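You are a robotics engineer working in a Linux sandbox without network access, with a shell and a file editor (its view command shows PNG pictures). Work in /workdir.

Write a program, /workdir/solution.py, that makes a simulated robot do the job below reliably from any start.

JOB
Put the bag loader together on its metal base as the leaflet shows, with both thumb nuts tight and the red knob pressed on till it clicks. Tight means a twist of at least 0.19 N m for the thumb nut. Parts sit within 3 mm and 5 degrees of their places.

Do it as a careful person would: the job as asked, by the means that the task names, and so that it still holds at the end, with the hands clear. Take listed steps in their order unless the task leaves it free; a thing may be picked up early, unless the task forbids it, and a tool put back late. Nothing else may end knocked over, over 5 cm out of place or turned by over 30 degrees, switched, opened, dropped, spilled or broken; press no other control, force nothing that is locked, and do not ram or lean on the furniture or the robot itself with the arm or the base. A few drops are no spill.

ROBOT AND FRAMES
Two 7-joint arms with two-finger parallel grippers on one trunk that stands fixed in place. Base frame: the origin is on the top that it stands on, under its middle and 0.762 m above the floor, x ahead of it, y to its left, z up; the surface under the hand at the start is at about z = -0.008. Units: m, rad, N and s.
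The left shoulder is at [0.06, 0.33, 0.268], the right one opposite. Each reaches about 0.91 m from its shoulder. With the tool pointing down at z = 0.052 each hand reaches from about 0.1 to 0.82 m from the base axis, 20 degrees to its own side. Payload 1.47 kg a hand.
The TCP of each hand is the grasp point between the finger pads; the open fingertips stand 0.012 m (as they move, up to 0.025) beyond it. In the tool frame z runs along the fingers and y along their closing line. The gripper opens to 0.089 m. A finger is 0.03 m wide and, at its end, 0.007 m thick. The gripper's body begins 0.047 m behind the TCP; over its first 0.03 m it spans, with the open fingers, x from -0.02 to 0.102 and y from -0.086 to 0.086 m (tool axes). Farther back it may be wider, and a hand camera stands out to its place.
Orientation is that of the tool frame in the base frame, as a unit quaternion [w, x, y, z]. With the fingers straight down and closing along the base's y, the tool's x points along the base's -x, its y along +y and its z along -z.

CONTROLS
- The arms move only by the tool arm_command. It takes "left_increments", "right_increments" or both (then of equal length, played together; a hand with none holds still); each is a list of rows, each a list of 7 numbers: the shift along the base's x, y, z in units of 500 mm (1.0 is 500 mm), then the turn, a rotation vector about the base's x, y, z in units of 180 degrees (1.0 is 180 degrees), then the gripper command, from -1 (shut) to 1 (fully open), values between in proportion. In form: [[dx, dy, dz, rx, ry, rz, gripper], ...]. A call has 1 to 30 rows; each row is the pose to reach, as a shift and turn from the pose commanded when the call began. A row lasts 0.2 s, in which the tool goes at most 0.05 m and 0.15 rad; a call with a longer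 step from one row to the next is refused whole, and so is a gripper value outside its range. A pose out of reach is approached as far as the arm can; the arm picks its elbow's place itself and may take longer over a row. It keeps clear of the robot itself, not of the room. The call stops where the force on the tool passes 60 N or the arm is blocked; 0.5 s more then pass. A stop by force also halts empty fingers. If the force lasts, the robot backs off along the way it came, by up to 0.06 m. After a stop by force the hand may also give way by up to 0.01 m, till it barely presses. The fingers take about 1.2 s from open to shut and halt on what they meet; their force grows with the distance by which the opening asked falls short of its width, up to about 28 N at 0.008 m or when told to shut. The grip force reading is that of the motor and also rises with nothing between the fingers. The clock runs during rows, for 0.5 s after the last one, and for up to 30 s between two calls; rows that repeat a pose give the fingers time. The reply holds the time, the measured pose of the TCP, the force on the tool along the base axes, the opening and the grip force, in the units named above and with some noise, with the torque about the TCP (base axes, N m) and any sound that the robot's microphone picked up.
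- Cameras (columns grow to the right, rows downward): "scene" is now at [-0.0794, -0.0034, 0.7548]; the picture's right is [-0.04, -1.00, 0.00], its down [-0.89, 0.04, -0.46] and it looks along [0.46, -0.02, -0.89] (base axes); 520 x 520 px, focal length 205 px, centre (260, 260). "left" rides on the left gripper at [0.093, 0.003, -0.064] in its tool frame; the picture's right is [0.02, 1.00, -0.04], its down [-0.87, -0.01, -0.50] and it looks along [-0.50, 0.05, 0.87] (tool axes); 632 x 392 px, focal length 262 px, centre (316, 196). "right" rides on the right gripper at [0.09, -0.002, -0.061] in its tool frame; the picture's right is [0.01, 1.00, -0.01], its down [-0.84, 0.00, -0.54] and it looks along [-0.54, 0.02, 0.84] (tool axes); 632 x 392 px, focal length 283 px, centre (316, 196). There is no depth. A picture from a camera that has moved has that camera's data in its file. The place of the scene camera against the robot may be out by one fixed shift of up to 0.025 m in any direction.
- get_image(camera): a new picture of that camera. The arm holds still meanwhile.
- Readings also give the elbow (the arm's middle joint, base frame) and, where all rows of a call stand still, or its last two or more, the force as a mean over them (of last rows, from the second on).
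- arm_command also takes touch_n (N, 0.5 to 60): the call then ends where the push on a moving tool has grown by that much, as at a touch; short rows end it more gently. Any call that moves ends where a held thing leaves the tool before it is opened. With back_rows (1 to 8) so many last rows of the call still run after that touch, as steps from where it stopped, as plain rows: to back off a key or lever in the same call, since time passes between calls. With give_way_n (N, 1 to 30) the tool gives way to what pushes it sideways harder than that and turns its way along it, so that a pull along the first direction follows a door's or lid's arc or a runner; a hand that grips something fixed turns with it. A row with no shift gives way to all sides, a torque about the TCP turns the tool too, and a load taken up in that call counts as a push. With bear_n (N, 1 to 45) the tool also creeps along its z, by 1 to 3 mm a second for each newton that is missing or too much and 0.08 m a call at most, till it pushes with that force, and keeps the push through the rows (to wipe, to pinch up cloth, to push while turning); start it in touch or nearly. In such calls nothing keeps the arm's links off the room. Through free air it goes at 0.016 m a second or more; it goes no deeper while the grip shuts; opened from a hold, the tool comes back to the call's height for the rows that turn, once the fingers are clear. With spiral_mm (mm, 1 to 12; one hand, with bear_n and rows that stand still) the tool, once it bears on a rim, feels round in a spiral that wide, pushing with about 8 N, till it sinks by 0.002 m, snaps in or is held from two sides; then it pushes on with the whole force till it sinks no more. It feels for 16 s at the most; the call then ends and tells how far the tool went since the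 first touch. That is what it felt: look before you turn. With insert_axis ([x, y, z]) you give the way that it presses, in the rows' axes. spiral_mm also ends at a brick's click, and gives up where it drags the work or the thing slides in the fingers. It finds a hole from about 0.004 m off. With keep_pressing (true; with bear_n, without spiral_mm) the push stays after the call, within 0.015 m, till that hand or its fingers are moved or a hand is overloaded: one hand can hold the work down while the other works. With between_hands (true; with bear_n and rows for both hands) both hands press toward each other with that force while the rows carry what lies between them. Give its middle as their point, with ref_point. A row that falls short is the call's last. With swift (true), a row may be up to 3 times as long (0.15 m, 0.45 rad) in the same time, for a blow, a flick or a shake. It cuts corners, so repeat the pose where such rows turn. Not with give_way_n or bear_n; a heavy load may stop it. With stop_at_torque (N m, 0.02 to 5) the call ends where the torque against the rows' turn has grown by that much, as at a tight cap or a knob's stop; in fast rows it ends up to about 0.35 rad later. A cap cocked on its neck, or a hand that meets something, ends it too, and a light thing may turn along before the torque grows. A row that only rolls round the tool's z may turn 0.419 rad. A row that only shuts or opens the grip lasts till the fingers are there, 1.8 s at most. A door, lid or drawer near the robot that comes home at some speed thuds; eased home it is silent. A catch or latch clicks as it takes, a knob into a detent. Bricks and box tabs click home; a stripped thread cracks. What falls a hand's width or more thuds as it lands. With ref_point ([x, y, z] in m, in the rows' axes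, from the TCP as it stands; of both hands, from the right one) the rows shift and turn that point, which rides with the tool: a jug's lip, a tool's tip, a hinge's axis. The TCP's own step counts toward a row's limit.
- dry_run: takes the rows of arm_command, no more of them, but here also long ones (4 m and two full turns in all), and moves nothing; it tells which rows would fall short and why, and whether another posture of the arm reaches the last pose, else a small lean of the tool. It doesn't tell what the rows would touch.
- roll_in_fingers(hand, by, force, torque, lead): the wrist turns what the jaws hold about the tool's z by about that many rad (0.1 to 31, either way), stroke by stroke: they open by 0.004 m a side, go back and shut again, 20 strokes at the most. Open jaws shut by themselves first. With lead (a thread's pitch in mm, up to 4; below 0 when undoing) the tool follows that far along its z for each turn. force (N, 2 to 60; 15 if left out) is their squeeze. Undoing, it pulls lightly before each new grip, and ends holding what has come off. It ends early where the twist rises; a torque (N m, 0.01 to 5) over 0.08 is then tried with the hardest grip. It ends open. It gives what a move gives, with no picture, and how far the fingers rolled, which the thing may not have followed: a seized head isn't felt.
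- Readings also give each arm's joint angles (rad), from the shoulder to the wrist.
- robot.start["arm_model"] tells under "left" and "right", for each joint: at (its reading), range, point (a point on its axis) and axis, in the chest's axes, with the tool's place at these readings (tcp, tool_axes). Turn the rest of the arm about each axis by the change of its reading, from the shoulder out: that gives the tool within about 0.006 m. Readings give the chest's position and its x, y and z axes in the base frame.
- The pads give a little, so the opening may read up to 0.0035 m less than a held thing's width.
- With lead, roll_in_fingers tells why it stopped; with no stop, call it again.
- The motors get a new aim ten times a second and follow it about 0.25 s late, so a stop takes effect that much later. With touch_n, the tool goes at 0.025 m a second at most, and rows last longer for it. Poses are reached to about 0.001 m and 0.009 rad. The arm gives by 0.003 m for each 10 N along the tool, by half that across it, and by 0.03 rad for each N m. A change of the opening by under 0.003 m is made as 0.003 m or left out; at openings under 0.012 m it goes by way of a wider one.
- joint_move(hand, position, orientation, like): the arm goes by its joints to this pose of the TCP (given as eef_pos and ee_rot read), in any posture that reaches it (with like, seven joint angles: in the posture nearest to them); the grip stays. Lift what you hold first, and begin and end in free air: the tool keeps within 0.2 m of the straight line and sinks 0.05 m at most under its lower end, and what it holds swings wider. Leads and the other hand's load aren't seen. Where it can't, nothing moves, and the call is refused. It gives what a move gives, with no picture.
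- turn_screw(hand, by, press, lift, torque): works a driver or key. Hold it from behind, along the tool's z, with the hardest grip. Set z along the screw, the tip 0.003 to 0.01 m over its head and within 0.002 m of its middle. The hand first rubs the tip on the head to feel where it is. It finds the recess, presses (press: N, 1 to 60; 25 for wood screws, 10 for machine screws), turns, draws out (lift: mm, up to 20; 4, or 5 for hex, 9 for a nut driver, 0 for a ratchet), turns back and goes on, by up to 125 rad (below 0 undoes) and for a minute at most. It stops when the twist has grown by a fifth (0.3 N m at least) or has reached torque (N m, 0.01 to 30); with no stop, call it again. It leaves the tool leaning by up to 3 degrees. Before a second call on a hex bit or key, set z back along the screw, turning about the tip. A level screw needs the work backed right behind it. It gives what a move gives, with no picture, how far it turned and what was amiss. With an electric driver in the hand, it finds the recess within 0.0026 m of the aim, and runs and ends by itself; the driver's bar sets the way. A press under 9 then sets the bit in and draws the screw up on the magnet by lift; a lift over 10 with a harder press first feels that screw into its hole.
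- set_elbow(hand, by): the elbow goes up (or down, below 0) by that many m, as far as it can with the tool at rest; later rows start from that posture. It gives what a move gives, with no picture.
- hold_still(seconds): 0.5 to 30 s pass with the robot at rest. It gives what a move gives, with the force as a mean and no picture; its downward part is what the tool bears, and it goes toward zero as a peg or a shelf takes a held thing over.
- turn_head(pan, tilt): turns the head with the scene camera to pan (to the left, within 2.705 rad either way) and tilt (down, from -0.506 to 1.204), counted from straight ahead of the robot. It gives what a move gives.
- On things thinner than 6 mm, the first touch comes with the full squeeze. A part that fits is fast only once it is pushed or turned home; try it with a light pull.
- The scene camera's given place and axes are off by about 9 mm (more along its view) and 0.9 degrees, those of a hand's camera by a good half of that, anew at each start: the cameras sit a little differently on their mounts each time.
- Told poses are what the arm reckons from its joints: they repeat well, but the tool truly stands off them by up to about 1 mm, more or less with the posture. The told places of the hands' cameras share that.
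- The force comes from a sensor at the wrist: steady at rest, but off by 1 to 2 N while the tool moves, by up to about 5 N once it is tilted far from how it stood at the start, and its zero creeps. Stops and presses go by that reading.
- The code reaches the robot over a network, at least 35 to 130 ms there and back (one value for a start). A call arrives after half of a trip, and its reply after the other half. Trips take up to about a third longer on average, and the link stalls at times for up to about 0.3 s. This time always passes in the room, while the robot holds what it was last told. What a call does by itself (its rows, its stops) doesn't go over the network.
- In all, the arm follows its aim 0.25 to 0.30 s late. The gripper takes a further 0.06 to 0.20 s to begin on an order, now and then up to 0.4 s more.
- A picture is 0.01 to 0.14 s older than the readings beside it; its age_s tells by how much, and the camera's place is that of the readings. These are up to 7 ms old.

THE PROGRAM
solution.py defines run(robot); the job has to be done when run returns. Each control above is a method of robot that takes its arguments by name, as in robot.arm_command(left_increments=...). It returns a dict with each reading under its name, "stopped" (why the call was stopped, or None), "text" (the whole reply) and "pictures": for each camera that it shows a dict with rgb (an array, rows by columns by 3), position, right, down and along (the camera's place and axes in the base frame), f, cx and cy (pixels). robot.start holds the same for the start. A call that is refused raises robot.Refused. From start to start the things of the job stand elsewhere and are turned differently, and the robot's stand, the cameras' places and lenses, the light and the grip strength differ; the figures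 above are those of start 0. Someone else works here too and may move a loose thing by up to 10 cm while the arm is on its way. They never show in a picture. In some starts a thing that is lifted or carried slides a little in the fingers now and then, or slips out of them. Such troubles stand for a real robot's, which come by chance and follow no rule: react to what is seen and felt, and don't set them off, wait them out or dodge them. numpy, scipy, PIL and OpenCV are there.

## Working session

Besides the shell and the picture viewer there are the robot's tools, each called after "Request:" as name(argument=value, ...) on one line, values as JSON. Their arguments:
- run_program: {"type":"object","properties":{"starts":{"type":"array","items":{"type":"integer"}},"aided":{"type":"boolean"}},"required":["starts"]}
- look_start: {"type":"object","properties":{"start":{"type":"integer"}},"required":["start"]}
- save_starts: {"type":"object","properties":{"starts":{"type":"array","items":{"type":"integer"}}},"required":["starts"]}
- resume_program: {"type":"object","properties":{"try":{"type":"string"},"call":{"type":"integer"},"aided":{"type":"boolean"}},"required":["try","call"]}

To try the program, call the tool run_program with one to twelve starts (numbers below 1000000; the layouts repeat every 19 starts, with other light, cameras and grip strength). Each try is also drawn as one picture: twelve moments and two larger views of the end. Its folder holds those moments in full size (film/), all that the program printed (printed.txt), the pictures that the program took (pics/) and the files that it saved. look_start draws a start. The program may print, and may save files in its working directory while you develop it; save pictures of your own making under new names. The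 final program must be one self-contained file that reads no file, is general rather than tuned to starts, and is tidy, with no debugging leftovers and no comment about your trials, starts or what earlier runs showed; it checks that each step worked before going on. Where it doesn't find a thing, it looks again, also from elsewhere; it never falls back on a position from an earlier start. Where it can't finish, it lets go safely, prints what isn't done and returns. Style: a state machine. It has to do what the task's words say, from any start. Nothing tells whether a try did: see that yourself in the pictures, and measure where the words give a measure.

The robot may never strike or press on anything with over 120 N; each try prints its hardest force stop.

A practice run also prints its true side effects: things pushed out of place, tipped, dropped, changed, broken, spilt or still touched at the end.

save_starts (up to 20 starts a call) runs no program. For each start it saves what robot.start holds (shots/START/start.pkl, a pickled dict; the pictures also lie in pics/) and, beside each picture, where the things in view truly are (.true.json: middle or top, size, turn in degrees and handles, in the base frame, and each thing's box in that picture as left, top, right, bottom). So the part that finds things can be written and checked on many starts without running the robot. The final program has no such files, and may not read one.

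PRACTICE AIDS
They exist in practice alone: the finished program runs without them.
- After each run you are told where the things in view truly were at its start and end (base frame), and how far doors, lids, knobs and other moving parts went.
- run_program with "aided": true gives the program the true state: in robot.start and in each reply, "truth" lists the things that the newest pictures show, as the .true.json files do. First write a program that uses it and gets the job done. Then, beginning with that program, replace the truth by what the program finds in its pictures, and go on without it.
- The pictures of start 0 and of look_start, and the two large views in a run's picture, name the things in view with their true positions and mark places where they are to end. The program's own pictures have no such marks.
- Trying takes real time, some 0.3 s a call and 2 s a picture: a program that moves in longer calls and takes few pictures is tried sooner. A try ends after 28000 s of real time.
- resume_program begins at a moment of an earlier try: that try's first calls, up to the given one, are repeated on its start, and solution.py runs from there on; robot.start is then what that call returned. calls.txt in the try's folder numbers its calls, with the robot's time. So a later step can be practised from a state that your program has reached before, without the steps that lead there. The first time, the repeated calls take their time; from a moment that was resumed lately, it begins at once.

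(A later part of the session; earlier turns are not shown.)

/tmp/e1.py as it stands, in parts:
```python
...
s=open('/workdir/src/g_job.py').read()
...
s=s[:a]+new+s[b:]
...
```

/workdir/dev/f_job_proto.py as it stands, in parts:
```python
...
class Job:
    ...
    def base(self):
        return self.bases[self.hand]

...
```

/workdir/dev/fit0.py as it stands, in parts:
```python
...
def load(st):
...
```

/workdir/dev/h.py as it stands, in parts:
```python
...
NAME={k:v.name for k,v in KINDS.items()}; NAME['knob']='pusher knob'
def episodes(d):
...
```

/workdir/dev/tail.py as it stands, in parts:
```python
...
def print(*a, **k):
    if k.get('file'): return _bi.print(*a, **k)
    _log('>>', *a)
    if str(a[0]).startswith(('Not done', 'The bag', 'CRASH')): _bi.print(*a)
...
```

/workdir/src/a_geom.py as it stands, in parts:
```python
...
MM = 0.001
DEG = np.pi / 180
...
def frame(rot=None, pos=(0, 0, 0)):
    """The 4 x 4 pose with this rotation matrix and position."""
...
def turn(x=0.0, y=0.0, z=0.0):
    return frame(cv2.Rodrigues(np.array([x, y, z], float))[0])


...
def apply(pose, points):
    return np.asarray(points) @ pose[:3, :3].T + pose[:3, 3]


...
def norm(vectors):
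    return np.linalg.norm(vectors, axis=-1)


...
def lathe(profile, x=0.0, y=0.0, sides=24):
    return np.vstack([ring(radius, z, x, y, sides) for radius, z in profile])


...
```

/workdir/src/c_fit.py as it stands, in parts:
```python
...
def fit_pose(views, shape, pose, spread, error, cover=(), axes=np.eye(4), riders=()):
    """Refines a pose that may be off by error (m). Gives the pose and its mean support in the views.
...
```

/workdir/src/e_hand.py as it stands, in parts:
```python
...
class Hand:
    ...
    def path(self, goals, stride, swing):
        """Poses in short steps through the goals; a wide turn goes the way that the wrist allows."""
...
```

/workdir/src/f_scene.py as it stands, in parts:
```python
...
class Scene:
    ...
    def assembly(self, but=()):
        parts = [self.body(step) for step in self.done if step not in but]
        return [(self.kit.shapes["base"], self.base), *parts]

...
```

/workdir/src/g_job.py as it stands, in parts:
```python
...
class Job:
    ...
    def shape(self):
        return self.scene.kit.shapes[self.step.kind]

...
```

Request:
run_program(starts=[38,39,40,41,42,43,44,45,46,47,48,49], aided=true)

```text
start 38: the program ran to its end; ended at 1201 s after 625 calls; force stops 0; side effects: none; picture: runs/030_start38/film.png
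truly, at the start (base frame, m): nose plate middle [0.406, -0.047, 0.014], turned -111.0 degrees; guide rail middle [0.191, 0.118, 0.009], turned -85.0 degrees; guide rail middle [0.379, 0.197, 0.009], turned 1.0 degrees; bridge bar middle [0.26, -0.161, 0.012], turned 57.0 degrees; pusher block middle [0.365, -0.156, 0.016], turned 72.0 degrees; thumb nut middle [0.319, -0.311, 0.001], turned -113.0 degrees; thumb nut middle [0.407, -0.214, 0.008], turned -85.0 degrees; pusher knob middle [0.207, 0.03, 0.013], turned 85.0 degrees; bag loader leaflet middle [0.557, -0.071, 0.12], turned -89.0 degrees; loader base middle [0.278, -0.058, 0.033], turned -92.0 degrees; bag loader kitting board middle [0.306, -0.041, 0.002], turned -92.0 degrees
truly, at the end (base frame, m): nose plate middle [0.279, -0.036, 0.031], turned -92.0 degrees; guide rail middle [0.315, -0.06, 0.037], turned -92.0 degrees; guide rail middle [0.243, -0.058, 0.037], turned -92.0 degrees; bridge bar middle [0.28, -0.027, 0.05], turned 88.0 degrees; pusher block middle [0.278, -0.086, 0.048], turned 88.0 degrees; thumb nut middle [0.244, -0.025, 0.061], turned 15.0 degrees; thumb nut middle [0.316, -0.028, 0.061], turned -80.0 degrees; pusher knob middle [0.278, -0.086, 0.066], turned 50.0 degrees; loader base middle [0.278, -0.059, 0.033], turned -92.0 degrees
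The bag loader is put together.

start 39: the program ran to its end; ended at 1104 s after 542 calls; force stops 0; side effects: none; picture: runs/030_start39/film.png
truly, at the start (base frame, m): nose plate middle [0.479, 0.019, 0.017], turned 108.0 degrees; guide rail middle [0.285, 0.173, 0.012], turned -107.0 degrees; guide rail middle [0.223, 0.074, 0.012], turned -73.0 degrees; bridge bar middle [0.349, -0.167, 0.015], turned 91.0 degrees; pusher block middle [0.366, 0.126, 0.019], turned -176.0 degrees; thumb nut middle [0.253, -0.304, 0.003], turned -121.0 degrees; thumb nut middle [0.228, -0.117, 0.004], turned 155.0 degrees; pusher knob middle [0.427, -0.224, 0.016], turned 173.0 degrees; loader base middle [0.346, -0.034, 0.036], turned -79.0 degrees; bag loader leaflet middle [0.641, 0.042, 0.118], turned -81.0 degrees; bag loader kitting board middle [0.372, -0.008, 0.005], turned -79.0 degrees
truly, at the end (base frame, m): nose plate middle [0.341, -0.01, 0.034], turned -78.0 degrees; guide rail middle [0.307, -0.041, 0.041], turned -78.0 degrees; guide rail middle [0.385, -0.026, 0.041], turned -78.0 degrees; bridge bar middle [0.338, 0.0, 0.053], turned 101.0 degrees; pusher block middle [0.352, -0.063, 0.052], turned -79.0 degrees; thumb nut middle [0.378, 0.009, 0.065], turned 82.0 degrees; thumb nut middle [0.3, -0.007, 0.065], turned 39.0 degrees; pusher knob middle [0.352, -0.063, 0.069], turned -151.0 degrees
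The bag loader is put together.

start 40: the program ran to its end; ended at 975 s after 519 calls; force stops 0; side effects: none; picture: runs/030_start40/film.png
truly, at the start (base frame, m): nose plate middle [0.461, 0.078, 0.023], turned -116.0 degrees; guide rail middle [0.554, 0.29, 0.018], turned 156.0 degrees; guide rail middle [0.263, 0.224, 0.018], turned -135.0 degrees; bridge bar middle [0.234, 0.031, 0.021], turned -106.0 degrees; pusher block middle [0.366, -0.075, 0.026], turned -35.0 degrees; thumb nut middle [0.092, -0.023, 0.017], turned -150.0 degrees; thumb nut middle [0.224, -0.053, 0.017], turned -133.0 degrees; pusher knob middle [0.281, -0.07, 0.022], turned 2.0 degrees; loader base middle [0.334, 0.129, 0.044], turned -123.0 degrees; bag loader kitting board middle [0.371, 0.129, 0.01], turned -123.0 degrees; bag loader leaflet middle [0.597, -0.033, 0.141], turned -122.0 degrees
truly, at the end (base frame, m): nose plate middle [0.347, 0.151, 0.042], turned -123.0 degrees; guide rail middle [0.3, 0.15, 0.05], turned 57.0 degrees; guide rail middle [0.367, 0.108, 0.05], turned -122.0 degrees; bridge bar middle [0.352, 0.159, 0.064], turned -123.0 degrees; pusher block middle [0.318, 0.104, 0.062], turned 57.0 degrees; thumb nut middle [0.386, 0.138, 0.076], turned -37.0 degrees; thumb nut middle [0.319, 0.181, 0.076], turned -7.0 degrees; pusher knob middle [0.318, 0.104, 0.082], turned 38.0 degrees; loader base middle [0.333, 0.129, 0.044], turned -123.0 degrees; bag loader kitting board middle [0.371, 0.129, 0.01], turned -123.0 degrees
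The bag loader is put together.

start 41: the program ran to its end; ended at 949 s after 489 calls; force stops 0; side effects: none; picture: runs/030_start41/film.png
truly, at the start (base frame, m): nose plate middle [0.398, 0.074, 0.019], turned -107.0 degrees; guide rail middle [0.171, 0.064, 0.013], turned 109.0 degrees; guide rail middle [0.222, 0.186, 0.013], turned 67.0 degrees; bridge bar middle [0.229, -0.075, 0.017], turned -92.0 degrees; pusher block middle [0.371, -0.071, 0.021], turned -141.0 degrees; thumb nut middle [0.145, -0.102, 0.012], turned -80.0 degrees; thumb nut middle [0.306, -0.222, 0.003], turned -115.0 degrees; pusher knob middle [0.34, -0.133, 0.018], turned -82.0 degrees; bag loader leaflet middle [0.568, 0.119, 0.126], turned -92.0 degrees; bag loader kitting board middle [0.297, 0.079, 0.006], turned -93.0 degrees; loader base middle [0.266, 0.06, 0.04], turned -93.0 degrees
truly, at the end (base frame, m): nose plate middle [0.267, 0.085, 0.037], turned -93.0 degrees; guide rail middle [0.305, 0.059, 0.045], turned 87.0 degrees; guide rail middle [0.227, 0.062, 0.045], turned 87.0 degrees; bridge bar middle [0.268, 0.096, 0.058], turned -92.0 degrees; pusher block middle [0.265, 0.032, 0.057], turned -93.0 degrees; thumb nut middle [0.306, 0.094, 0.071], turned -176.0 degrees; thumb nut middle [0.228, 0.097, 0.071], turned 179.0 degrees; pusher knob middle [0.265, 0.032, 0.076], turned -55.0 degrees; bag loader kitting board middle [0.297, 0.079, 0.006], turned -93.0 degrees; loader base middle [0.266, 0.06, 0.04], turned -92.0 degrees; bag loader leaflet middle [0.568, 0.119, 0.126], turned -92.0 degrees
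The bag loader is put together.

start 42: the program ran to its end; ended at 1305 s after 691 calls; force stops 0; side effects: none; picture: runs/030_start42/film.png
truly, at the start (base frame, m): nose plate middle [0.464, -0.097, 0.016], turned -63.0 degrees; guide rail middle [0.265, 0.086, 0.011], turned -73.0 degrees; guide rail middle [0.366, 0.08, 0.011], turned -123.0 degrees; bridge bar middle [0.298, -0.218, 0.014], turned -107.0 degrees; pusher block middle [0.383, -0.252, 0.018], turned 172.0 degrees; thumb nut middle [0.473, -0.296, 0.01], turned -20.0 degrees; thumb nut middle [0.366, -0.004, 0.01], turned -171.0 degrees; pusher knob middle [0.217, -0.343, 0.015], turned -8.0 degrees; loader base middle [0.331, -0.104, 0.035], turned -96.0 degrees; bag loader leaflet middle [0.639, -0.146, 0.124], turned -98.0 degrees; bag loader kitting board middle [0.363, -0.087, 0.004], turned -96.0 degrees
truly, at the end (base frame, m): nose plate middle [0.333, -0.079, 0.033], turned -96.0 degrees; guide rail middle [0.37, -0.108, 0.04], turned -96.0 degrees; guide rail middle [0.292, -0.099, 0.04], turned -96.0 degrees; bridge bar middle [0.334, -0.069, 0.052], turned -96.0 degrees; pusher block middle [0.328, -0.132, 0.051], turned 84.0 degrees; thumb nut middle [0.295, -0.065, 0.063], turned -128.0 degrees; thumb nut middle [0.373, -0.073, 0.063], turned -4.0 degrees; pusher knob middle [0.328, -0.132, 0.068], turned 75.0 degrees; loader base middle [0.331, -0.104, 0.035], turned -96.0 degrees; bag loader kitting board middle [0.363, -0.087, 0.004], turned -96.0 degrees
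The bag loader is put together.

start 43: the program ran to its end; ended at 1827 s after 1030 calls; force stops 0; side effects: none; picture: runs/030_start43/film.png
truly, at the start (base frame, m): nose plate middle [0.378, -0.075, 0.012], turned 85.0 degrees; guide rail middle [0.251, 0.138, 0.008], turned -178.0 degrees; guide rail middle [0.306, 0.064, 0.008], turned -21.0 degrees; bridge bar middle [0.223, -0.201, 0.01], turned 106.0 degrees; pusher block middle [0.379, -0.202, 0.014], turned 35.0 degrees; thumb nut middle [0.313, -0.251, 0.007], turned 124.0 degrees; thumb nut middle [0.213, -0.336, 0.0], turned 133.0 degrees; pusher knob middle [0.345, -0.32, 0.011], turned 1.0 degrees; bag loader leaflet middle [0.532, -0.089, 0.102], turned -94.0 degrees; bag loader kitting board middle [0.286, -0.072, 0.001], turned -94.0 degrees; loader base middle [0.257, -0.088, 0.029], turned -94.0 degrees
truly, at the end (base frame, m): nose plate middle [0.255, -0.065, 0.031], turned -95.0 degrees; guide rail middle [0.29, -0.091, 0.034], turned -95.0 degrees; guide rail middle [0.218, -0.084, 0.04], turned -95.0 degrees; bridge bar middle [0.257, -0.056, 0.048], turned -95.0 degrees; pusher block middle [0.379, -0.202, 0.014], turned 35.0 degrees; thumb nut middle [0.294, -0.059, 0.056], turned 115.0 degrees; thumb nut middle [0.223, -0.053, 0.061], turned 9.0 degrees; pusher knob middle [0.345, -0.32, 0.011], turned 1.0 degrees; loader base middle [0.254, -0.088, 0.033], turned -95.0 degrees; bag loader kitting board middle [0.286, -0.072, 0.001], turned -94.0 degrees; bag loader leaflet middle [0.532, -0.089, 0.102], turned -94.0 degrees
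Not done: guide rail, bridge bar, thumb nut, pusher block, red knob

start 44: the program ran to its end; ended at 1050 s after 546 calls; force stops 0; side effects: none; picture: runs/030_start44/film.png
truly, at the start (base frame, m): nose plate middle [0.305, -0.008, 0.018], turned -110.0 degrees; guide rail middle [0.108, 0.087, 0.013], turned 93.0 degrees; guide rail middle [0.228, 0.172, 0.013], turned 154.0 degrees; bridge bar middle [0.138, -0.093, 0.016], turned -97.0 degrees; pusher block middle [0.288, -0.155, 0.02], turned -170.0 degrees; thumb nut middle [0.246, 0.115, 0.012], turned 49.0 degrees; thumb nut middle [0.213, -0.188, 0.012], turned 136.0 degrees; pusher knob middle [0.18, -0.22, 0.017], turned 165.0 degrees; bag loader leaflet middle [0.455, -0.033, 0.112], turned -103.0 degrees; bag loader kitting board middle [0.217, 0.014, 0.007], turned -103.0 degrees; loader base middle [0.187, 0.003, 0.035], turned -103.0 degrees
truly, at the end (base frame, m): nose plate middle [0.192, 0.024, 0.033], turned -102.0 degrees; guide rail middle [0.153, 0.011, 0.039], turned 78.0 degrees; guide rail middle [0.221, -0.004, 0.039], turned 77.0 degrees; bridge bar middle [0.194, 0.034, 0.05], turned -103.0 degrees; pusher block middle [0.181, -0.022, 0.049], turned -102.0 degrees; thumb nut middle [0.16, 0.041, 0.061], turned -168.0 degrees; thumb nut middle [0.228, 0.026, 0.061], turned 162.0 degrees; pusher knob middle [0.181, -0.022, 0.065], turned -113.0 degrees
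The bag loader is put together.

start 45: the program ran to its end; ended at 1198 s after 622 calls; force stops 0; side effects: none; picture: runs/030_start45/film.png
truly, at the start (base frame, m): nose plate middle [0.368, 0.012, 0.021], turned 72.0 degrees; guide rail middle [0.128, -0.058, 0.015], turned -170.0 degrees; guide rail middle [0.181, 0.159, 0.016], turned 148.0 degrees; bridge bar middle [0.219, -0.119, 0.019], turned -63.0 degrees; pusher block middle [0.342, -0.175, 0.023], turned -152.0 degrees; thumb nut middle [0.402, -0.17, 0.015], turned -123.0 degrees; thumb nut middle [0.205, -0.265, 0.01], turned 12.0 degrees; pusher knob middle [0.277, -0.167, 0.02], turned -62.0 degrees; bag loader leaflet middle [0.526, -0.02, 0.124], turned -87.0 degrees; loader base middle [0.245, -0.014, 0.039], turned -87.0 degrees; bag loader kitting board middle [0.271, 0.006, 0.009], turned -87.0 degrees
truly, at the end (base frame, m): nose plate middle [0.243, 0.009, 0.038], turned -87.0 degrees; guide rail middle [0.209, -0.016, 0.044], turned -87.0 degrees; guide rail middle [0.28, -0.012, 0.044], turned 94.0 degrees; bridge bar middle [0.242, 0.018, 0.056], turned 93.0 degrees; pusher block middle [0.247, -0.039, 0.055], turned 93.0 degrees; thumb nut middle [0.278, 0.021, 0.068], turned -101.0 degrees; thumb nut middle [0.207, 0.016, 0.068], turned 44.0 degrees; pusher knob middle [0.247, -0.039, 0.072], turned -28.0 degrees
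The bag loader is put together.

start 46: the program ran to its end; ended at 986 s after 515 calls; force stops 0; side effects: none; picture: runs/030_start46/film.png
truly, at the start (base frame, m): nose plate middle [0.346, 0.023, 0.022], turned -89.0 degrees; guide rail middle [0.156, 0.242, 0.017], turned -112.0 degrees; guide rail middle [0.106, -0.065, 0.017], turned -93.0 degrees; bridge bar middle [0.196, -0.11, 0.02], turned -56.0 degrees; pusher block middle [0.357, -0.166, 0.024], turned -1.0 degrees; thumb nut middle [0.117, 0.094, 0.016], turned 123.0 degrees; thumb nut middle [0.26, -0.175, 0.016], turned -163.0 degrees; pusher knob middle [0.303, -0.082, 0.021], turned 124.0 degrees; bag loader leaflet middle [0.506, 0.049, 0.127], turned -93.0 degrees; bag loader kitting board middle [0.248, 0.026, 0.009], turned -92.0 degrees; loader base middle [0.219, 0.008, 0.042], turned -92.0 degrees
truly, at the end (base frame, m): nose plate middle [0.22, 0.032, 0.04], turned -92.0 degrees; guide rail middle [0.182, 0.008, 0.047], turned -91.0 degrees; guide rail middle [0.256, 0.007, 0.047], turned -91.0 degrees; bridge bar middle [0.219, 0.041, 0.059], turned 89.0 degrees; pusher block middle [0.218, -0.019, 0.058], turned -92.0 degrees; thumb nut middle [0.183, 0.042, 0.071], turned 113.0 degrees; thumb nut middle [0.257, 0.04, 0.071], turned -158.0 degrees; pusher knob middle [0.218, -0.019, 0.077], turned 124.0 degrees
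The bag loader is put together.

start 47: the program ran to its end; ended at 973 s after 542 calls; force stops 0; side effects: none; picture: runs/030_start47/film.png
truly, at the start (base frame, m): nose plate middle [0.458, -0.003, 0.019], turned 98.0 degrees; guide rail middle [0.347, 0.271, 0.014], turned 33.0 degrees; guide rail middle [0.218, 0.142, 0.014], turned 97.0 degrees; bridge bar middle [0.293, -0.148, 0.017], turned -90.0 degrees; pusher block middle [0.426, -0.139, 0.022], turned 147.0 degrees; thumb nut middle [0.463, -0.215, 0.013], turned -44.0 degrees; thumb nut middle [0.337, -0.233, 0.013], turned 49.0 degrees; pusher knob middle [0.488, -0.273, 0.018], turned 141.0 degrees; loader base middle [0.324, -0.028, 0.04], turned -90.0 degrees; bag loader kitting board middle [0.354, -0.008, 0.006], turned -90.0 degrees; bag loader leaflet middle [0.64, 0.017, 0.135], turned -92.0 degrees
truly, at the end (base frame, m): nose plate middle [0.325, -0.003, 0.038], turned -91.0 degrees; guide rail middle [0.285, -0.028, 0.046], turned -91.0 degrees; guide rail middle [0.363, -0.028, 0.046], turned 89.0 degrees; bridge bar middle [0.325, 0.007, 0.06], turned -91.0 degrees; pusher block middle [0.324, -0.056, 0.058], turned 89.0 degrees; thumb nut middle [0.363, 0.006, 0.073], turned -49.0 degrees; thumb nut middle [0.285, 0.007, 0.073], turned 73.0 degrees; pusher knob middle [0.324, -0.056, 0.078], turned -97.0 degrees
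The bag loader is put together.

start 48: the program ran to its end; ended at 996 s after 548 calls; force stops 0; side effects: none; picture: runs/030_start48/film.png
truly, at the start (base frame, m): nose plate middle [0.462, 0.113, 0.016], turned -85.0 degrees; guide rail middle [0.244, 0.108, 0.01], turned 105.0 degrees; guide rail middle [0.253, 0.355, 0.01], turned -100.0 degrees; bridge bar middle [0.313, -0.04, 0.014], turned 116.0 degrees; pusher block middle [0.512, -0.044, 0.018], turned 14.0 degrees; thumb nut middle [0.432, -0.187, 0.0], turned 179.0 degrees; thumb nut middle [0.239, -0.209, 0.0], turned 46.0 degrees; pusher knob middle [0.394, -0.047, 0.015], turned 33.0 degrees; loader base middle [0.331, 0.076, 0.037], turned -85.0 degrees; bag loader kitting board middle [0.358, 0.098, 0.002], turned -85.0 degrees; bag loader leaflet middle [0.641, 0.11, 0.135], turned -84.0 degrees
truly, at the end (base frame, m): nose plate middle [0.329, 0.1, 0.035], turned -85.0 degrees; guide rail middle [0.368, 0.08, 0.042], turned 95.0 degrees; guide rail middle [0.293, 0.074, 0.042], turned 95.0 degrees; bridge bar middle [0.328, 0.109, 0.056], turned 95.0 degrees; pusher block middle [0.334, 0.05, 0.055], turned 95.0 degrees; thumb nut middle [0.364, 0.113, 0.069], turned 116.0 degrees; thumb nut middle [0.29, 0.107, 0.069], turned 56.0 degrees; pusher knob middle [0.334, 0.05, 0.075], turned 68.0 degrees; bag loader kitting board middle [0.358, 0.098, 0.002], turned -85.0 degrees; loader base middle [0.33, 0.077, 0.037], turned -85.0 degrees
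The bag loader is put together.

start 49: the program ran to its end; ended at 1062 s after 564 calls; force stops 0; side effects: none; picture: runs/030_start49/film.png
truly, at the start (base frame, m): nose plate middle [0.408, 0.027, 0.014], turned 72.0 degrees; guide rail middle [0.398, 0.308, 0.009], turned -160.0 degrees; guide rail middle [0.202, 0.268, 0.008], turned 168.0 degrees; bridge bar middle [0.22, -0.066, 0.012], turned 89.0 degrees; pusher block middle [0.391, 0.218, 0.016], turned 117.0 degrees; thumb nut middle [0.079, -0.202, 0.0], turned 152.0 degrees; thumb nut middle [0.286, 0.16, 0.008], turned -74.0 degrees; pusher knob middle [0.305, -0.159, 0.013], turned 61.0 degrees; bag loader leaflet middle [0.587, 0.025, 0.117], turned -102.0 degrees; loader base middle [0.279, 0.041, 0.033], turned -105.0 degrees; bag loader kitting board middle [0.312, 0.053, 0.002], turned -105.0 degrees
truly, at the end (base frame, m): nose plate middle [0.286, 0.065, 0.031], turned -105.0 degrees; guide rail middle [0.317, 0.032, 0.038], turned 75.0 degrees; guide rail middle [0.242, 0.052, 0.038], turned 75.0 degrees; bridge bar middle [0.288, 0.074, 0.05], turned 75.0 degrees; pusher block middle [0.272, 0.014, 0.049], turned 75.0 degrees; thumb nut middle [0.251, 0.085, 0.061], turned -5.0 degrees; thumb nut middle [0.325, 0.065, 0.061], turned -170.0 degrees; pusher knob middle [0.272, 0.014, 0.066], turned 89.0 degrees
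The bag loader is put together.
```

```bash
cd /workdir && python3 dev/sum.py 030; grep -n -E "^== (screw|check|review) [45]" runs/030_start43/log.txt | head
```

```text
030_start38 n624 cpu110  0FCSCSipcnk 1ipcnk 2ipcnk 3ipcnk 4ipcnkWk 5ipcRiipcHDiSipcDipcnkWk 6ipcnkQV 7ipcnkPk 8END | 350:DROP; JUDGE 1 1 1 1 1 1 2 2
030_start39 n541 cpu58  0FCSCSipcnk 1ipcnk 2ipcnk 3ipRVipcnk 4ipcnkWk 5ipcnkWk 6ipcnk 7ipcnkPk 8END | 216:DROP; JUDGE 1 1 1 2 0 1 1 1
030_start40 n518 cpu73  0FCSCSipcnk 1ipcnk 2ipcnk 3ipcnk 4ipRipcnkWk 5ipcnkWk 6ipcnk 7ipcnkPk 8END | 263:thumb nut has moved; JUDGE 1 1 1 1 1 1 1 1
030_start41 n488 cpu49  0FCSCSipcnk 1ipcnk 2ipcnk 3ipcnk 4ipcnkWk 5ipcnkWk 6ipcnk 7ipcnkPk 8END | JUDGE 0 1 1 1 1 0 1 0
030_start42 n690 cpu192  0FCSCSipcnk 1ipcnk 2ipcnk 3ipcnk 4ipcnkWk 5ipcRViiSiSiiSipcHDipcnkWk 6ipcnk 7ipRiipcDipcnkPkQV 8END | 328:stopped (right hand): DROP; 566:red knob has moved; JUDGE 1 1 1 1 1 1 1 0
030_start43 n1029 cpu347  0FCSCSipcnk 1ipcnk 2ipcnk 3ipcnk 4ipcnkWk 5ipcRiipcHDipcDRVipcnkWkRViSSSiiipRVipRV 2iSiSipRVipRVipRVipRVipRVipRVipRVipRVipRVipRVipRVipRVipEND | 349:DROP; 413:stopped (right hand): DROP; 496:thumb nut does not sit in its place; 580:thumb nut is stuck; 682:guide rail is stuck; JUDGE 3![ 0. -1.  3.]!a4 0!a4 6![-1. -0.  6.]!a4 3![0. 0. 3.]!a4 1!a4 6![0. 2. 5.]!a176 158![ 77. 134. -30.]!a40 232![197. 111. -49.]
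030_start44 n545 cpu60  0FCSCSipcnk 1ipcnk 2ipcnk 3ipcnk 4ipcnkWk 5ipRViipcnkWk 6ipcnk 7ipcnkPk 8END | 333:thumb nut has moved; JUDGE 1 0 1 1 1 1 1 1
030_start45 n621 cpu81  0FCSCSipcnk 1ipcnk 2ipRViipcnk 3ipcnk 4ipcnkWk 5iipcDipcnkWk 6ipcnk 7ipcnkPk 8END | 197:guide rail has moved; JUDGE 0 1 1 1 1 0 2 2
030_start46 n514 cpu75  0FCSCSipcnk 1ipcnk 2ipcnnk 3ipcnk 4ipcnkWk 5ipcnkWk 6ipcnk 7ipcnkQV 8END | JUDGE 1 1 1 1 0 1 1 1
030_start47 n541 cpu66  0FCSCSipcnk 1ipcnk 2ipcnk 3ipcnk 4ipRiipcnkWk 5ipcnkWk 6ipcnk 7ipcnkPkQV 8END | 268:thumb nut has moved; JUDGE 1 1 1 0 1 1 1 0
030_start48 n547 cpu71  0FCSCSipcnk 1ipcnk 2ipcnk 3ipcnk 4ipcnkWk 5ipcnkWk 6ipcDipcnk 7ipcnkPk 8END | JUDGE 1 1 1 2 1 1 2 2
030_start49 n563 cpu90  0FCSCSipcRVipcnk 1ipcnk 2ipcnk 3ipcnk 4ipcnkWk 5SipcnkWk 6ipcnk 7ipcnkPkQV 8END | 108:DROP; JUDGE 1 1 0 1 1 1 1 2
414:== check 4 cpu 49
428:== screw 4 cpu 49
452:== check 4 cpu 50
593:== review 5 cpu 117
654:== check 5 cpu 122
668:== screw 5 cpu 122
692:== check 5 cpu 123
709:== review 5 cpu 123
831:== review 5 cpu 190
879:== review 5 cpu 246
```

```bash
cd /workdir && sed -n '466,712p' runs/030_start43/log.txt | grep -E "^(==|>>|   (fit|see) nut)|img|roll_in|heard|DROP|held thing" | cut -c1-210
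```

```text
== choose 5 cpu 50
== inspect 5 cpu 56
335 img right
338 img right
   see nut q0.74 [ 213.  -336.1    0.8] yaw -3.5 tilt 14.1
== choose 5 cpu 60
== pick 5 cpu 67
344 img right
   fit nut q0.77 [ 212.9 -335.8    0.7] yaw -3.5 tilt 14.1 d [-0.1   0.22 -0.07 -0.    0.    0.  ]
   fit nut q0.81 [ 212.9 -336.     0.7] yaw -3.5 tilt 14.1 d [-0.06  0.08 -0.07 -0.   -0.    0.  ]
== carry 5 cpu 67
349 t636  r n4 d[ 0.   0.  74.1]  p [ 219.  -340.9  115.2] F [1.6, 0.1, 0.3] w0.0 g11 q7 -0.3 stopped in row 4 (right hand): the held thing left the tool; the commanded pose is now the measured one
>> Trouble: stopped in row 4 (right hand): the held thing left the tool; the commanded pose is now the measured one
== recover 5 cpu 67
== choose 5 cpu 67
== inspect 5 cpu 70
357 img right
360 img right
   see nut q0.59 [ 251.2 -375.2   -1.6] yaw 8.4 tilt 180.0
== choose 5 cpu 74
== inspect 5 cpu 88
366 img right
369 img right
   see nut q0.63 [ 250.5 -374.8   -1.6] yaw 5.1 tilt 180.0
== choose 5 cpu 93
== pick 5 cpu 106
375 img right
   fit nut q0.64 [ 249.8 -374.4   -1.1] yaw 5.1 tilt 180.0 d [-0.77  0.47  0.56  0.   -0.    0.01]
   fit nut q0.62 [ 250.9 -374.9   -1. ] yaw 5.1 tilt 180.0 d [ 0.33 -0.02  0.58 -0.   -0.01  0.  ]
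== carry 5 cpu 106
== hand_over 5 cpu 106
== set_down 5 cpu 107
== choose 5 cpu 108
== inspect 5 cpu 108
396 img right
399 img right
   see nut q0.51 [257.4  87.5  11.6] yaw 87.3 tilt 90.0
== choose 5 cpu 112
== pick 5 cpu 116
407 img right
   fit nut q0.41 [257.4  88.4  11.6] yaw 87.3 tilt 90.0 d [-0.    0.95  0.03 -0.   -0.   -0.01]
   fit nut q0.48 [257.4  87.8  11.6] yaw 87.3 tilt 90.0 d [ 0.05  0.32 -0.03 -0.   -0.   -0.02]
== carry 5 cpu 116
== set_down 5 cpu 116
413 t765 joint_move r   p [263.3  68.1 104. ] F [-4.0, -0.9, 0.1] w0.0 g22 q7 2.0 stopped (right hand): the held thing left the tool; the commanded pose is now the measured one
>> Trouble: stopped (right hand): the held thing left the tool; the commanded pose is now the measured one
== recover 5 cpu 117
== review 5 cpu 117
422 img right
425 img right
== choose 5 cpu 117
== inspect 5 cpu 117
431 img right
434 img right
   see nut q0.61 [294.6  51.2   2.8] yaw -9.9 tilt 1.5
== choose 5 cpu 122
== pick 5 cpu 122
440 img right
   fit nut q0.64 [294.3  50.9   2.9] yaw -9.9 tilt 1.5 d [-0.36 -0.27  0.09  0.    0.    0.02]
   fit nut q0.66 [294.5  51.2   3.1] yaw -9.9 tilt 1.5 d [-0.13 -0.03  0.27 -0.   -0.    0.01]
== carry 5 cpu 122
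== insert 5 cpu 122
449 img right
   fit nut q0.59 [222.8 -53.8  81.8] yaw -4.4 tilt 0.3 d [-0.   -0.2   0.09  0.37 -0.18  0.01]
   fit nut q0.61 [222.4 -54.2  81.3] yaw -4.4 tilt 0.5 d [-0.31 -0.43 -0.54  0.21 -0.1   0.01]
452 img right
   fit nut q0.61 [222.4 -53.5  69.5] yaw -4.4 tilt 0.2 d [-0.06 -0.08 -0.15  0.27 -0.14  0.01]
   fit nut q0.61 [222.2 -53.7  69.3] yaw -4.4 tilt 0.3 d [-0.16 -0.19 -0.25  0.11 -0.04  0.01]
== check 5 cpu 122
462 img right
465 img right
   fit nut q0.48 [222.6 -53.7  56.3] yaw -2.5 tilt 0.1 d [-0.15 -0.06  0.89 -0.09  0.02  1.75]
   fit nut q0.35 [222.8 -53.4  61. ] yaw -2.7 tilt 0.0 d [-0.01  0.21 -0.38  0.01 -0.02  1.51]
   fit nut q0.49 [222.7 -53.6  56.6] yaw -2.1 tilt 0.6 d [ 0.05  0.07  0.3  -0.51 -0.17  0.36]
>> sits 5 True [-0.   0.3  0.9] tilt 0.1 yaw 1.5
== screw 5 cpu 122
470 t866 roll_in_fingers r  {'by': 8.0, 'lead': 1.0, 'torque': 0.28} p [223.  -53.9  81.2] F [-0.4, -0.1, 0.0] w38.5 g0 q7 1.5 fingers rolled: 7.994 | strokes: 4
474 t901 roll_in_fingers r  {'by': 8.0, 'lead': 1.0, 'torque': 0.28} p [222.6 -53.9  77.6] F [-0.4, -0.2, 0.3] w38.9 g0 q7 1.6 fingers rolled: 7.994 | strokes: 4
478 t935 roll_in_fingers r  {'by': 8.0, 'lead': 1.0, 'torque': 0.28} p [222.8 -54.   78.1] F [-0.2, -0.3, 0.3] w38.9 g0 q7 1.7 fingers rolled: 7.994 | strokes: 4
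482 t969 roll_in_fingers r  {'by': 8.0, 'lead': 1.0, 'torque': 0.28} p [222.5 -53.5  78.1] F [-0.3, -0.2, 0.2] w38.5 g0 q7 1.7 fingers rolled: 7.994 | strokes: 4
486 t1001 roll_in_fingers r  {'by': 8.0, 'lead': 1.0, 'torque': 0.28} p [223.  -54.2  78.5] F [0.0, -0.3, 0.3] w38.5 g0 q7 1.6 fingers rolled: 5.061 | strokes: 4 | stopped: the twist at the wrist rose to the to
== check 5 cpu 123
493 img right
496 img right
   fit nut q0.41 [222.5 -54.1  54.8] yaw -3.0 tilt 0.1 d [-0.18 -0.44 -0.56 -0.06  0.02 -0.54]
   fit nut q0.19 [221.7 -53.9  61.6] yaw 0.2 tilt 0.1 d [-0.9  -0.17  0.23 -0.04 -0.02  2.64]
   fit nut q0.63 [222.3 -53.9  50. ] yaw -3.5 tilt 0.6 d [-0.18  0.22 -4.8   0.29  0.55 -0.48]
>> sits 5 False [-0.2 -0.2 -5.4] tilt 0.6 yaw 0.5
>> Trouble: the thumb nut does not sit in its place
== recover 5 cpu 123
== review 5 cpu 123
```

```bash
cd /workdir && cat dev/t28.py; cat dev/t19.py; python3 dev/t19.py 030_start43 344 500 "thumb nut" | cut -c1-200 | tail -24; python3 dev/t28.py 030_start43 nut 338 360 369 375 396 399 407 431 434 440 449 452 462 465 493 496
```

```text
# t28.py run kind n... : close crops round the first fit of a kind, raw and drawn
exec(open('/workdir/dev/h.py').read())
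rec,fits=loadrec(sys.argv[1]); ims=[]; raws=[]
for n in map(int,sys.argv[3:]):
    F=[f for f in fits if f['n']==n and f['kind']==sys.argv[2]]
    f=max(F,key=lambda f:f['q']); v=getview(rec,n,f); kit=Kit(*f['s']); sh=kit.shapes[f['kind']]
    uv=visible_edges(v,sh,inverse(v.pose)@f['pose'])[1]; sc=300/(np.ptp(uv,axis=0).max()+20)
    lo=(uv.min(0)-10).astype(int).clip(0); hi=(uv.max(0)+10).astype(int)
    raw=cv2.imread(rec[n][2]['file'])[lo[1]:hi[1],lo[0]:hi[0]]
    raw=cv2.resize(raw,None,fx=sc,fy=sc,interpolation=cv2.INTER_CUBIC); im=raw.copy()
    for p in (uv-lo+0.5)*sc-0.5: cv2.circle(im,tuple((p*16).round().astype(int)),14,(0,255,0),-1,cv2.LINE_AA,4)
    im=im[::-1,::-1].copy(); cv2.putText(im,'%d q%.2f'%(n,f['q']),(5,18),0,0.6,(0,255,255),2); ims.append(im); raws.append(raw[::-1,::-1])
sheet(raws+ims,len(ims))
exec(open('/workdir/dev/h.py').read())
d=sys.argv[1]; rec,fits=loadrec(d)
for n in range(int(sys.argv[2]),min(len(rec),int(sys.argv[3]))):
    name,kw,r=rec[n]
    if name=='get_image':
        print(n,[(t['name'],(np.array(t['centre'])*1000).round(1).tolist(),t['yaw'],t['tilt']) for t in r.get('truth',[]) if any(k in t['name'] for k in sys.argv[4:])])
344 [('thumb nut', [295.0, -58.0, 55.0], 116.0, 0), ('thumb nut', [213.0, -336.0, 0.0], 133.0, 13)]
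357 [('thumb nut', [295.0, -58.0, 55.0], 116.0, 0), ('thumb nut', [252.0, -375.0, -1.0], -5.0, 180)]
360 [('thumb nut', [295.0, -58.0, 55.0], 116.0, 0), ('thumb nut', [252.0, -375.0, -1.0], -5.0, 180)]
366 [('thumb nut', [295.0, -58.0, 55.0], 116.0, 0), ('thumb nut', [252.0, -375.0, -1.0], -5.0, 180)]
369 [('thumb nut', [295.0, -58.0, 55.0], 116.0, 0), ('thumb nut', [252.0, -375.0, -1.0], -5.0, 180)]
375 [('thumb nut', [295.0, -58.0, 55.0], 116.0, 0), ('thumb nut', [252.0, -375.0, -1.0], -5.0, 180)]
396 [('thumb nut', [295.0, -58.0, 55.0], 116.0, 0), ('thumb nut', [257.0, 88.0, 13.0], 87.0, 90)]
399 [('thumb nut', [295.0, -58.0, 55.0], 116.0, 0), ('thumb nut', [257.0, 88.0, 13.0], 87.0, 90)]
407 [('thumb nut', [295.0, -58.0, 55.0], 116.0, 0), ('thumb nut', [257.0, 88.0, 13.0], 87.0, 90)]
422 [('thumb nut', [295.0, -58.0, 55.0], 116.0, 0), ('thumb nut', [295.0, 52.0, 7.0], 6.0, 180)]
425 [('thumb nut', [295.0, -58.0, 55.0], 116.0, 0), ('thumb nut', [295.0, 52.0, 7.0], 6.0, 180)]
431 [('thumb nut', [295.0, -58.0, 55.0], 116.0, 0), ('thumb nut', [295.0, 52.0, 7.0], 6.0, 180)]
434 [('thumb nut', [295.0, -58.0, 55.0], 116.0, 0), ('thumb nut', [295.0, 52.0, 7.0], 6.0, 180)]
440 [('thumb nut', [295.0, -58.0, 55.0], 116.0, 0), ('thumb nut', [295.0, 52.0, 7.0], 6.0, 180)]
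449 [('thumb nut', [295.0, -58.0, 55.0], 116.0, 0), ('thumb nut', [223.0, -53.0, 85.0], 11.0, 179)]
452 [('thumb nut', [295.0, -58.0, 55.0], 116.0, 0), ('thumb nut', [223.0, -53.0, 73.0], 11.0, 179)]
462 [('thumb nut', [295.0, -58.0, 55.0], 116.0, 0), ('thumb nut', [223.0, -53.0, 60.0], 12.0, 180)]
465 [('thumb nut', [295.0, -58.0, 55.0], 116.0, 0), ('thumb nut', [223.0, -53.0, 60.0], 12.0, 180)]
493 [('thumb nut', [295.0, -58.0, 55.0], 116.0, 0), ('thumb nut', [223.0, -54.0, 55.0], 10.0, 180)]
496 [('thumb nut', [295.0, -58.0, 55.0], 116.0, 0), ('thumb nut', [223.0, -54.0, 55.0], 10.0, 180)]Traceback (most recent call last):
  File "/workdir/dev/t28.py", line 6, in <module>
    f=max(F,key=lambda f:f['q']); v=getview(rec,n,f); kit=Kit(*f['s']); sh=kit.shapes[f['kind']]
ValueError: max() iterable argument is empty
```

View /workdir/view/a.jpg

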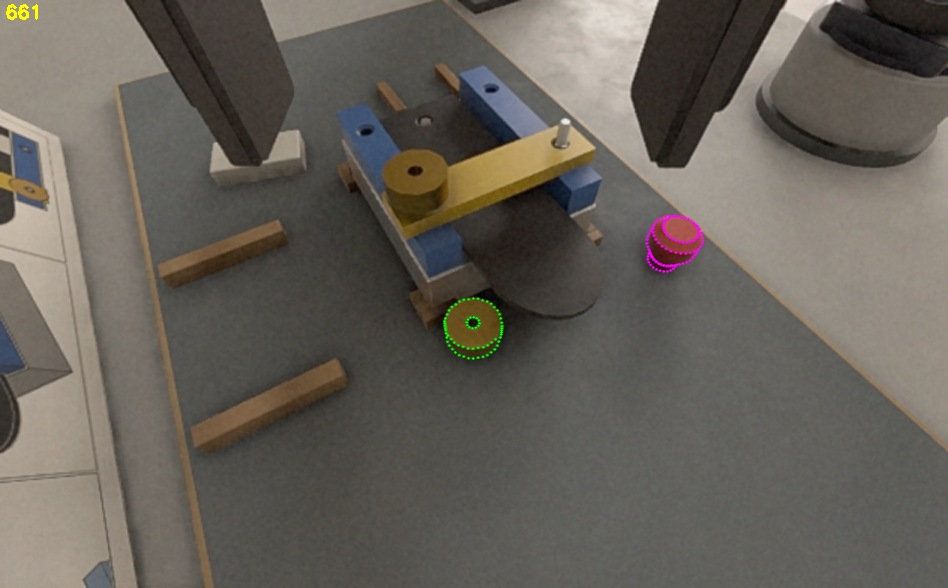

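```bash
cd /workdir && python3 dev/t28.py 030_start43 nut 369 431 434 440 449 465 && cat dev/h.py && grep -h -B1 "== screw" runs/0[23]*/log.txt | grep sits | awk '{print $(NF-4)}' | tr -d ']' | sort -n | uniq -c | awk '{printf "%s:%s ",$2,$1}'; ls dev
```

```text
import glob,pickle,json,sys,time
for _f in sorted(glob.glob('/workdir/src/*.py')): exec(compile(open(_f).read(),_f,'exec'))
np.set_printoptions(precision=2,suppress=True,linewidth=170)
def draw(v,items,sc=3,pad=15,cover=(),crop=True):
    im=cv2.resize((255*(v.rgb.clip(0,255)/255.)**0.7).astype(np.uint8),None,fx=sc,fy=sc,interpolation=cv2.INTER_CUBIC)[...,::-1].copy(); al=[]
    for k,(sh,P) in enumerate(items):
        uv=(visible_edges(v,sh,inverse(v.pose)@P,cover)[1]+0.5)*sc-0.5; al.append(uv)
        for p in uv: cv2.circle(im,tuple((p*16).round().astype(int)),12,[(0,255,0),(255,0,255),(255,255,0)][k%3],-1,cv2.LINE_AA,4)
    if not crop or not al or not len(np.vstack(al)): return im[::-1,::-1].copy()
    al=np.vstack(al); lo=(al.min(0)-pad*sc).clip(0).astype(int); hi=(al.max(0)+pad*sc).astype(int)
    return im[lo[1]:hi[1],lo[0]:hi[0]][::-1,::-1].copy()
def sheet(ims,cols,out='/workdir/view/a.jpg'):
    H=max(i.shape[0] for i in ims);W=max(i.shape[1] for i in ims)
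    ims=[np.pad(i,((0,H-i.shape[0]),(0,W-i.shape[1]),(0,0))) for i in ims]
    while len(ims)%cols: ims.append(ims[0]*0)
    cv2.imwrite(out,np.vstack([np.hstack(ims[i:i+cols]) for i in range(0,len(ims),cols)]),[1,93])
def load4(st):
    S=pickle.load(open(f'/workdir/runs/004_start{st}/shots.pkl','rb')); s0=pickle.load(open(f'/workdir/shots/{st}/start.pkl','rb'))
    T=json.load(open(f'/workdir/shots/{st}/pics/000_scene.true.json'))['things']
    out=[]; C={}
    for h in('left','right'):
        q=s0[h+'_ee_rot']; tool=frame(Rotation.from_quat([*q[1:],q[0]]).as_matrix(),s0[h+'_eef_pos'])
        C[h]=Camera(); C[h].note_mount(inverse(tool)@View(s0['pictures'][h]).told)
    for s in S:
        h=s['cam']
        if h=='scene': continue
        v=View(s['pictures'][h],C[h]); v.h=h; v.tag=s['tag']; out.append(v)
    return out,T
import os
def loadrec(d):
    d=d if d.startswith('/') else '/workdir/runs/'+d
    rec=pickle.load(open(d+'/rec.pkl','rb')); files=sorted((f for f in glob.glob(d+'/pics/*.png') if '/000_' not in f),key=lambda f:int(os.path.basename(f).split('_')[0]))
    for name,kw,r in rec:
        if name=='get_image' and isinstance(r,dict): r['file']=files.pop(0) if files else None
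    return rec,pickle.load(open(d+'/fits.pkl','rb'))
def getview(rec,n,fit=None):
    name,kw,r=rec[n]; p=dict(r['pictures'][kw['camera']]); p['rgb']=cv2.imread(r['file'])[...,::-1]
    v=View(p)
    if fit is not None and fit['tool'] is not None:
        t=View(dict(rec[fit['n']][2]['pictures'][kw['camera']],rgb=np.zeros((4,4,3)))).told
        c=Camera(); c.mount=inverse(fit['tool'])@t; D=inverse(t)@fit['cam']; c.error=np.r_[D[:3,3],rotvec(D)]; v.camera=c
        v.opening=next(r[2][kw['camera']+'_gripper_width'] for r in rec[n::-1] if isinstance(r[2],dict) and 'time' in r[2] and r[0]!='dry_run')
    return v
import re
NAME={k:v.name for k,v in KINDS.items()}; NAME['knob']='pusher knob'
def episodes(d):
    rec,fits=loadrec(d); kits={}
    for e in pickle.load(open('/workdir/runs/'+d+'/eps.pkl','rb')):
        sc=Scene([(0,0),(.06,.33),(.06,-.33)]); sc.kit=kits.get(e['s']) or kits.setdefault(e['s'],Kit(*e['s'])); sc.base=e['base']; sc.done={STEPS[k]:v for k,v in e['done'].items()}
        def get(e=e):
            c=Camera(); c.mount=e['mount']; c.error=e['error']; V=[getview(rec,n) for n in e['ns']]
            for v in V: v.camera=c; v.opening=e['opening']
            return V
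        T=[]
        for n in e['ns'][::-1]: T+=[t for t in rec[n][2].get('truth',[]) if not any(u['name']==t['name'] and norm(np.subtract(u['centre'],t['centre']))<.004 for u in T)]
        yield e,get,T,sc
:5 0.9:1 4.1:1 4.2:1 4.4:1 4.6:1 4.7:1 4.8:2 4.9:2 5.1:2 5.2:4 5.3:4 5.4:1 5.5:4 5.6:5 5.7:2 6.1:2 6.2:6 6.3:2 6.4:3 6.5:4 6.6:1 6.7:2 aim.py
b1.py
ba.py
build.py
cal.pkl
cal2.pkl
drop.py
ed.py
f_job_proto.py
fit0.py
geom_old.py
h.py
lg.sh
lib0.py
lint.py
mont.py
nudge.py
show.py
st.py
sum.py
t1.py
t10.py
t11.py
t12.py
t13.py
t14.py
t15.py
t16.py
t17.py
t18.py
t19.py
t2.py
t20.py
t21.py
t22.py
t23.py
t24.py
t25.py
t26.py
t27.py
t28.py
t29.py
t3.py
t30.py
t31.py
t32.py
t33.py
t34.py
t35.py
t4.py
t5.py
t6.py
t7.py
t8.py
t9.py
tail.py
tile.py
trick.py
xhead.py
```

View /workdir/view/a.jpg

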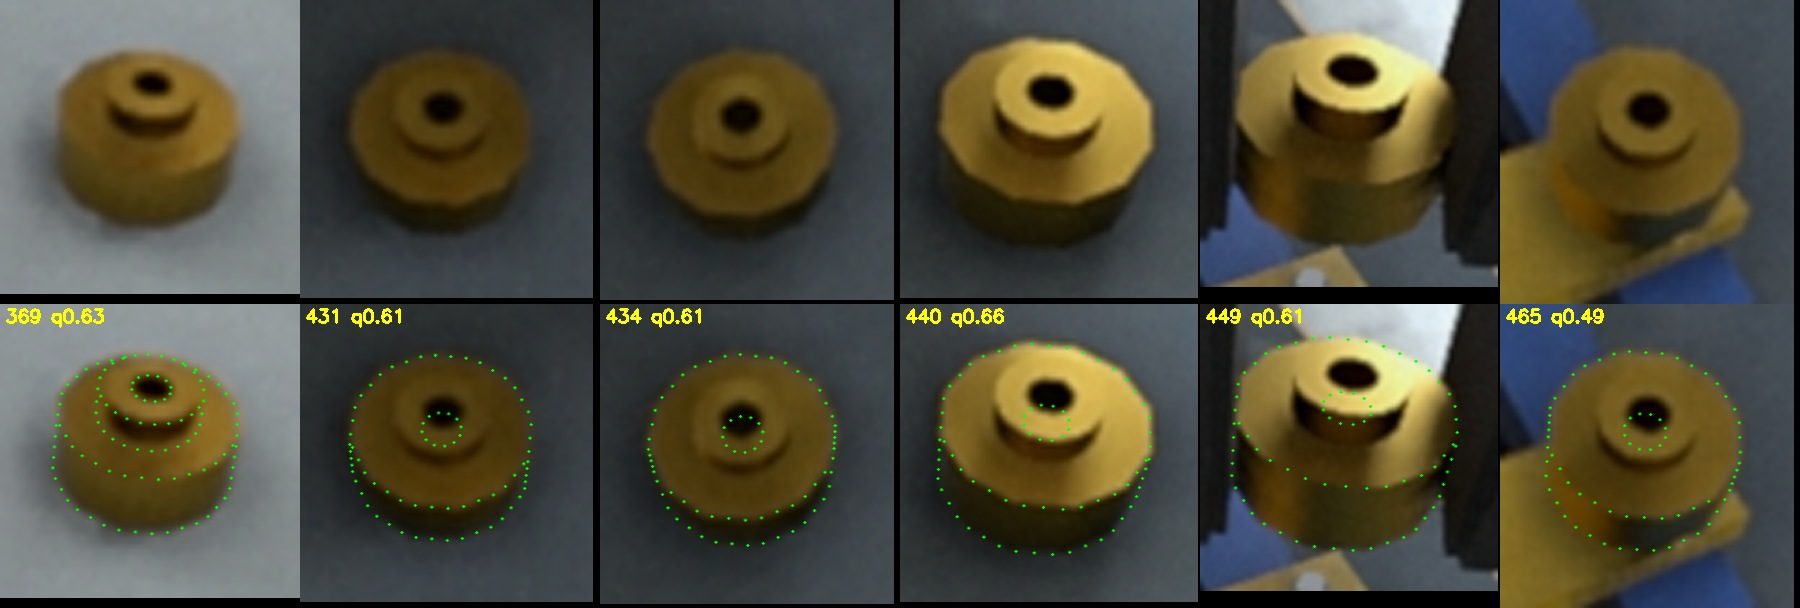

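```bash
cd /workdir && cat > dev/t36.py <<'EOF'
# collect close episodes of toppled nuts / knobs / pushers
exec(open('/workdir/dev/h.py').read())
out=[]
for d in sorted(os.listdir('/workdir/runs')):
    if not os.path.exists('/workdir/runs/'+d+'/eps.pkl') or not os.path.isdir('/workdir/runs/'+d+'/pics'): continue
    try: E=list(episodes(d))
    except Exception as x: continue
    for k,(e,get,T,sc) in enumerate(E):
        if len(e['ns'])<2: continue
        for t in T:
            if t['name']==NAME.get(e['wanted']) and norm(np.subtract(t['centre'],e['centre'])[:2])<0.04 and all(norm((sc.base@p)[:3,3]-t['centre'])>0.012 for s,p in sc.done.items() if s.kind==e['wanted']):
                out.append((d,k,e['wanted'],t['tilt'],t['centre']))
pickle.dump(out,open('/tmp/cases.pkl','wb'))
print(sorted(collections.Counter((o[2],int(round(o[3]/30)*30)) for o in out).items()))
EOF
python3 dev/t36.py; du -sh runs; df -h . | tail -1
cat > dev/t37.py <<'EOF'
exec(open('/workdir/dev/h.py').read())
C=[c for c in pickle.load(open('/tmp/cases.pkl','rb')) if c[2]=='nut' and c[3]>170]
data=[]
for d,k,_,tilt,c in C[-8:]:
    e,get,T,sc=list(episodes(d))[k]; data.append((get(),sc,c))
for r,z,h in [(8,-2.8,3.1),(7.5,-2.8,3.1),(7,-2.8,3.1),(6.5,-2.8,3.1),(7,-3,3.1),(7,-2.4,3.1),(7,-3.4,3.1),(7,-3,2.8),(7,-3,3.3)]:
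    Q=[]
    for V,sc,c in data:
        nut=apply(turn(z=15*DEG),lathe([(14,z),(14,8)],sides=12)); sh=sc.kit.shape([nut,lathe([(r,-8),(r,z)])],[(h,8,0)],'yellow')
        Q.append(max(fit_pose(V,sh,frame(pos=c)@turn(z=y*DEG)@turn(x=np.pi),(3,3,2,.5,.5,15),4*MM,sc.assembly())[1] for y in (0,15)))
    print(r,z,h,np.array(Q),np.mean(Q).round(3))
EOF
python3 dev/t37.py
```

```text
[(('bar', 0), 59), (('bar', 150), 2), (('bar', 180), 10), (('knob', 0), 49), (('knob', 30), 2), (('knob', 60), 5), (('knob', 180), 1), (('nut', 0), 119), (('nut', 30), 10), (('nut', 90), 29), (('nut', 180), 15), (('plate', 0), 82), (('plate', 30), 2), (('pusher', 0), 68), (('rail', 0), 156), (('rail', 90), 21), (('rail', 180), 12)]
2.7G	runs
/dev/vda        252G  4.1G   78G   6% /
8 -2.8 3.1 [0.58 0.56 0.67 0.61 0.5  0.48 0.51 0.56] 0.558
7.5 -2.8 3.1 [0.59 0.61 0.69 0.65 0.54 0.52 0.55 0.6 ] 0.591
7 -2.8 3.1 [0.59 0.63 0.69 0.68 0.6  0.57 0.58 0.61] 0.62
6.5 -2.8 3.1 [0.58 0.6  0.68 0.67 0.58 0.53 0.57 0.59] 0.6
7 -3 3.1 [0.58 0.64 0.69 0.68 0.61 0.57 0.58 0.61] 0.619
7 -2.4 3.1 [0.61 0.63 0.7  0.67 0.58 0.56 0.57 0.59] 0.614
7 -3.4 3.1 [0.55 0.63 0.66 0.68 0.61 0.57 0.59 0.58] 0.608
7 -3 2.8 [0.61 0.65 0.71 0.7  0.6  0.54 0.57 0.63] 0.627
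7 -3 3.3 [0.56 0.6  0.66 0.65 0.58 0.56 0.59 0.59] 0.595
```

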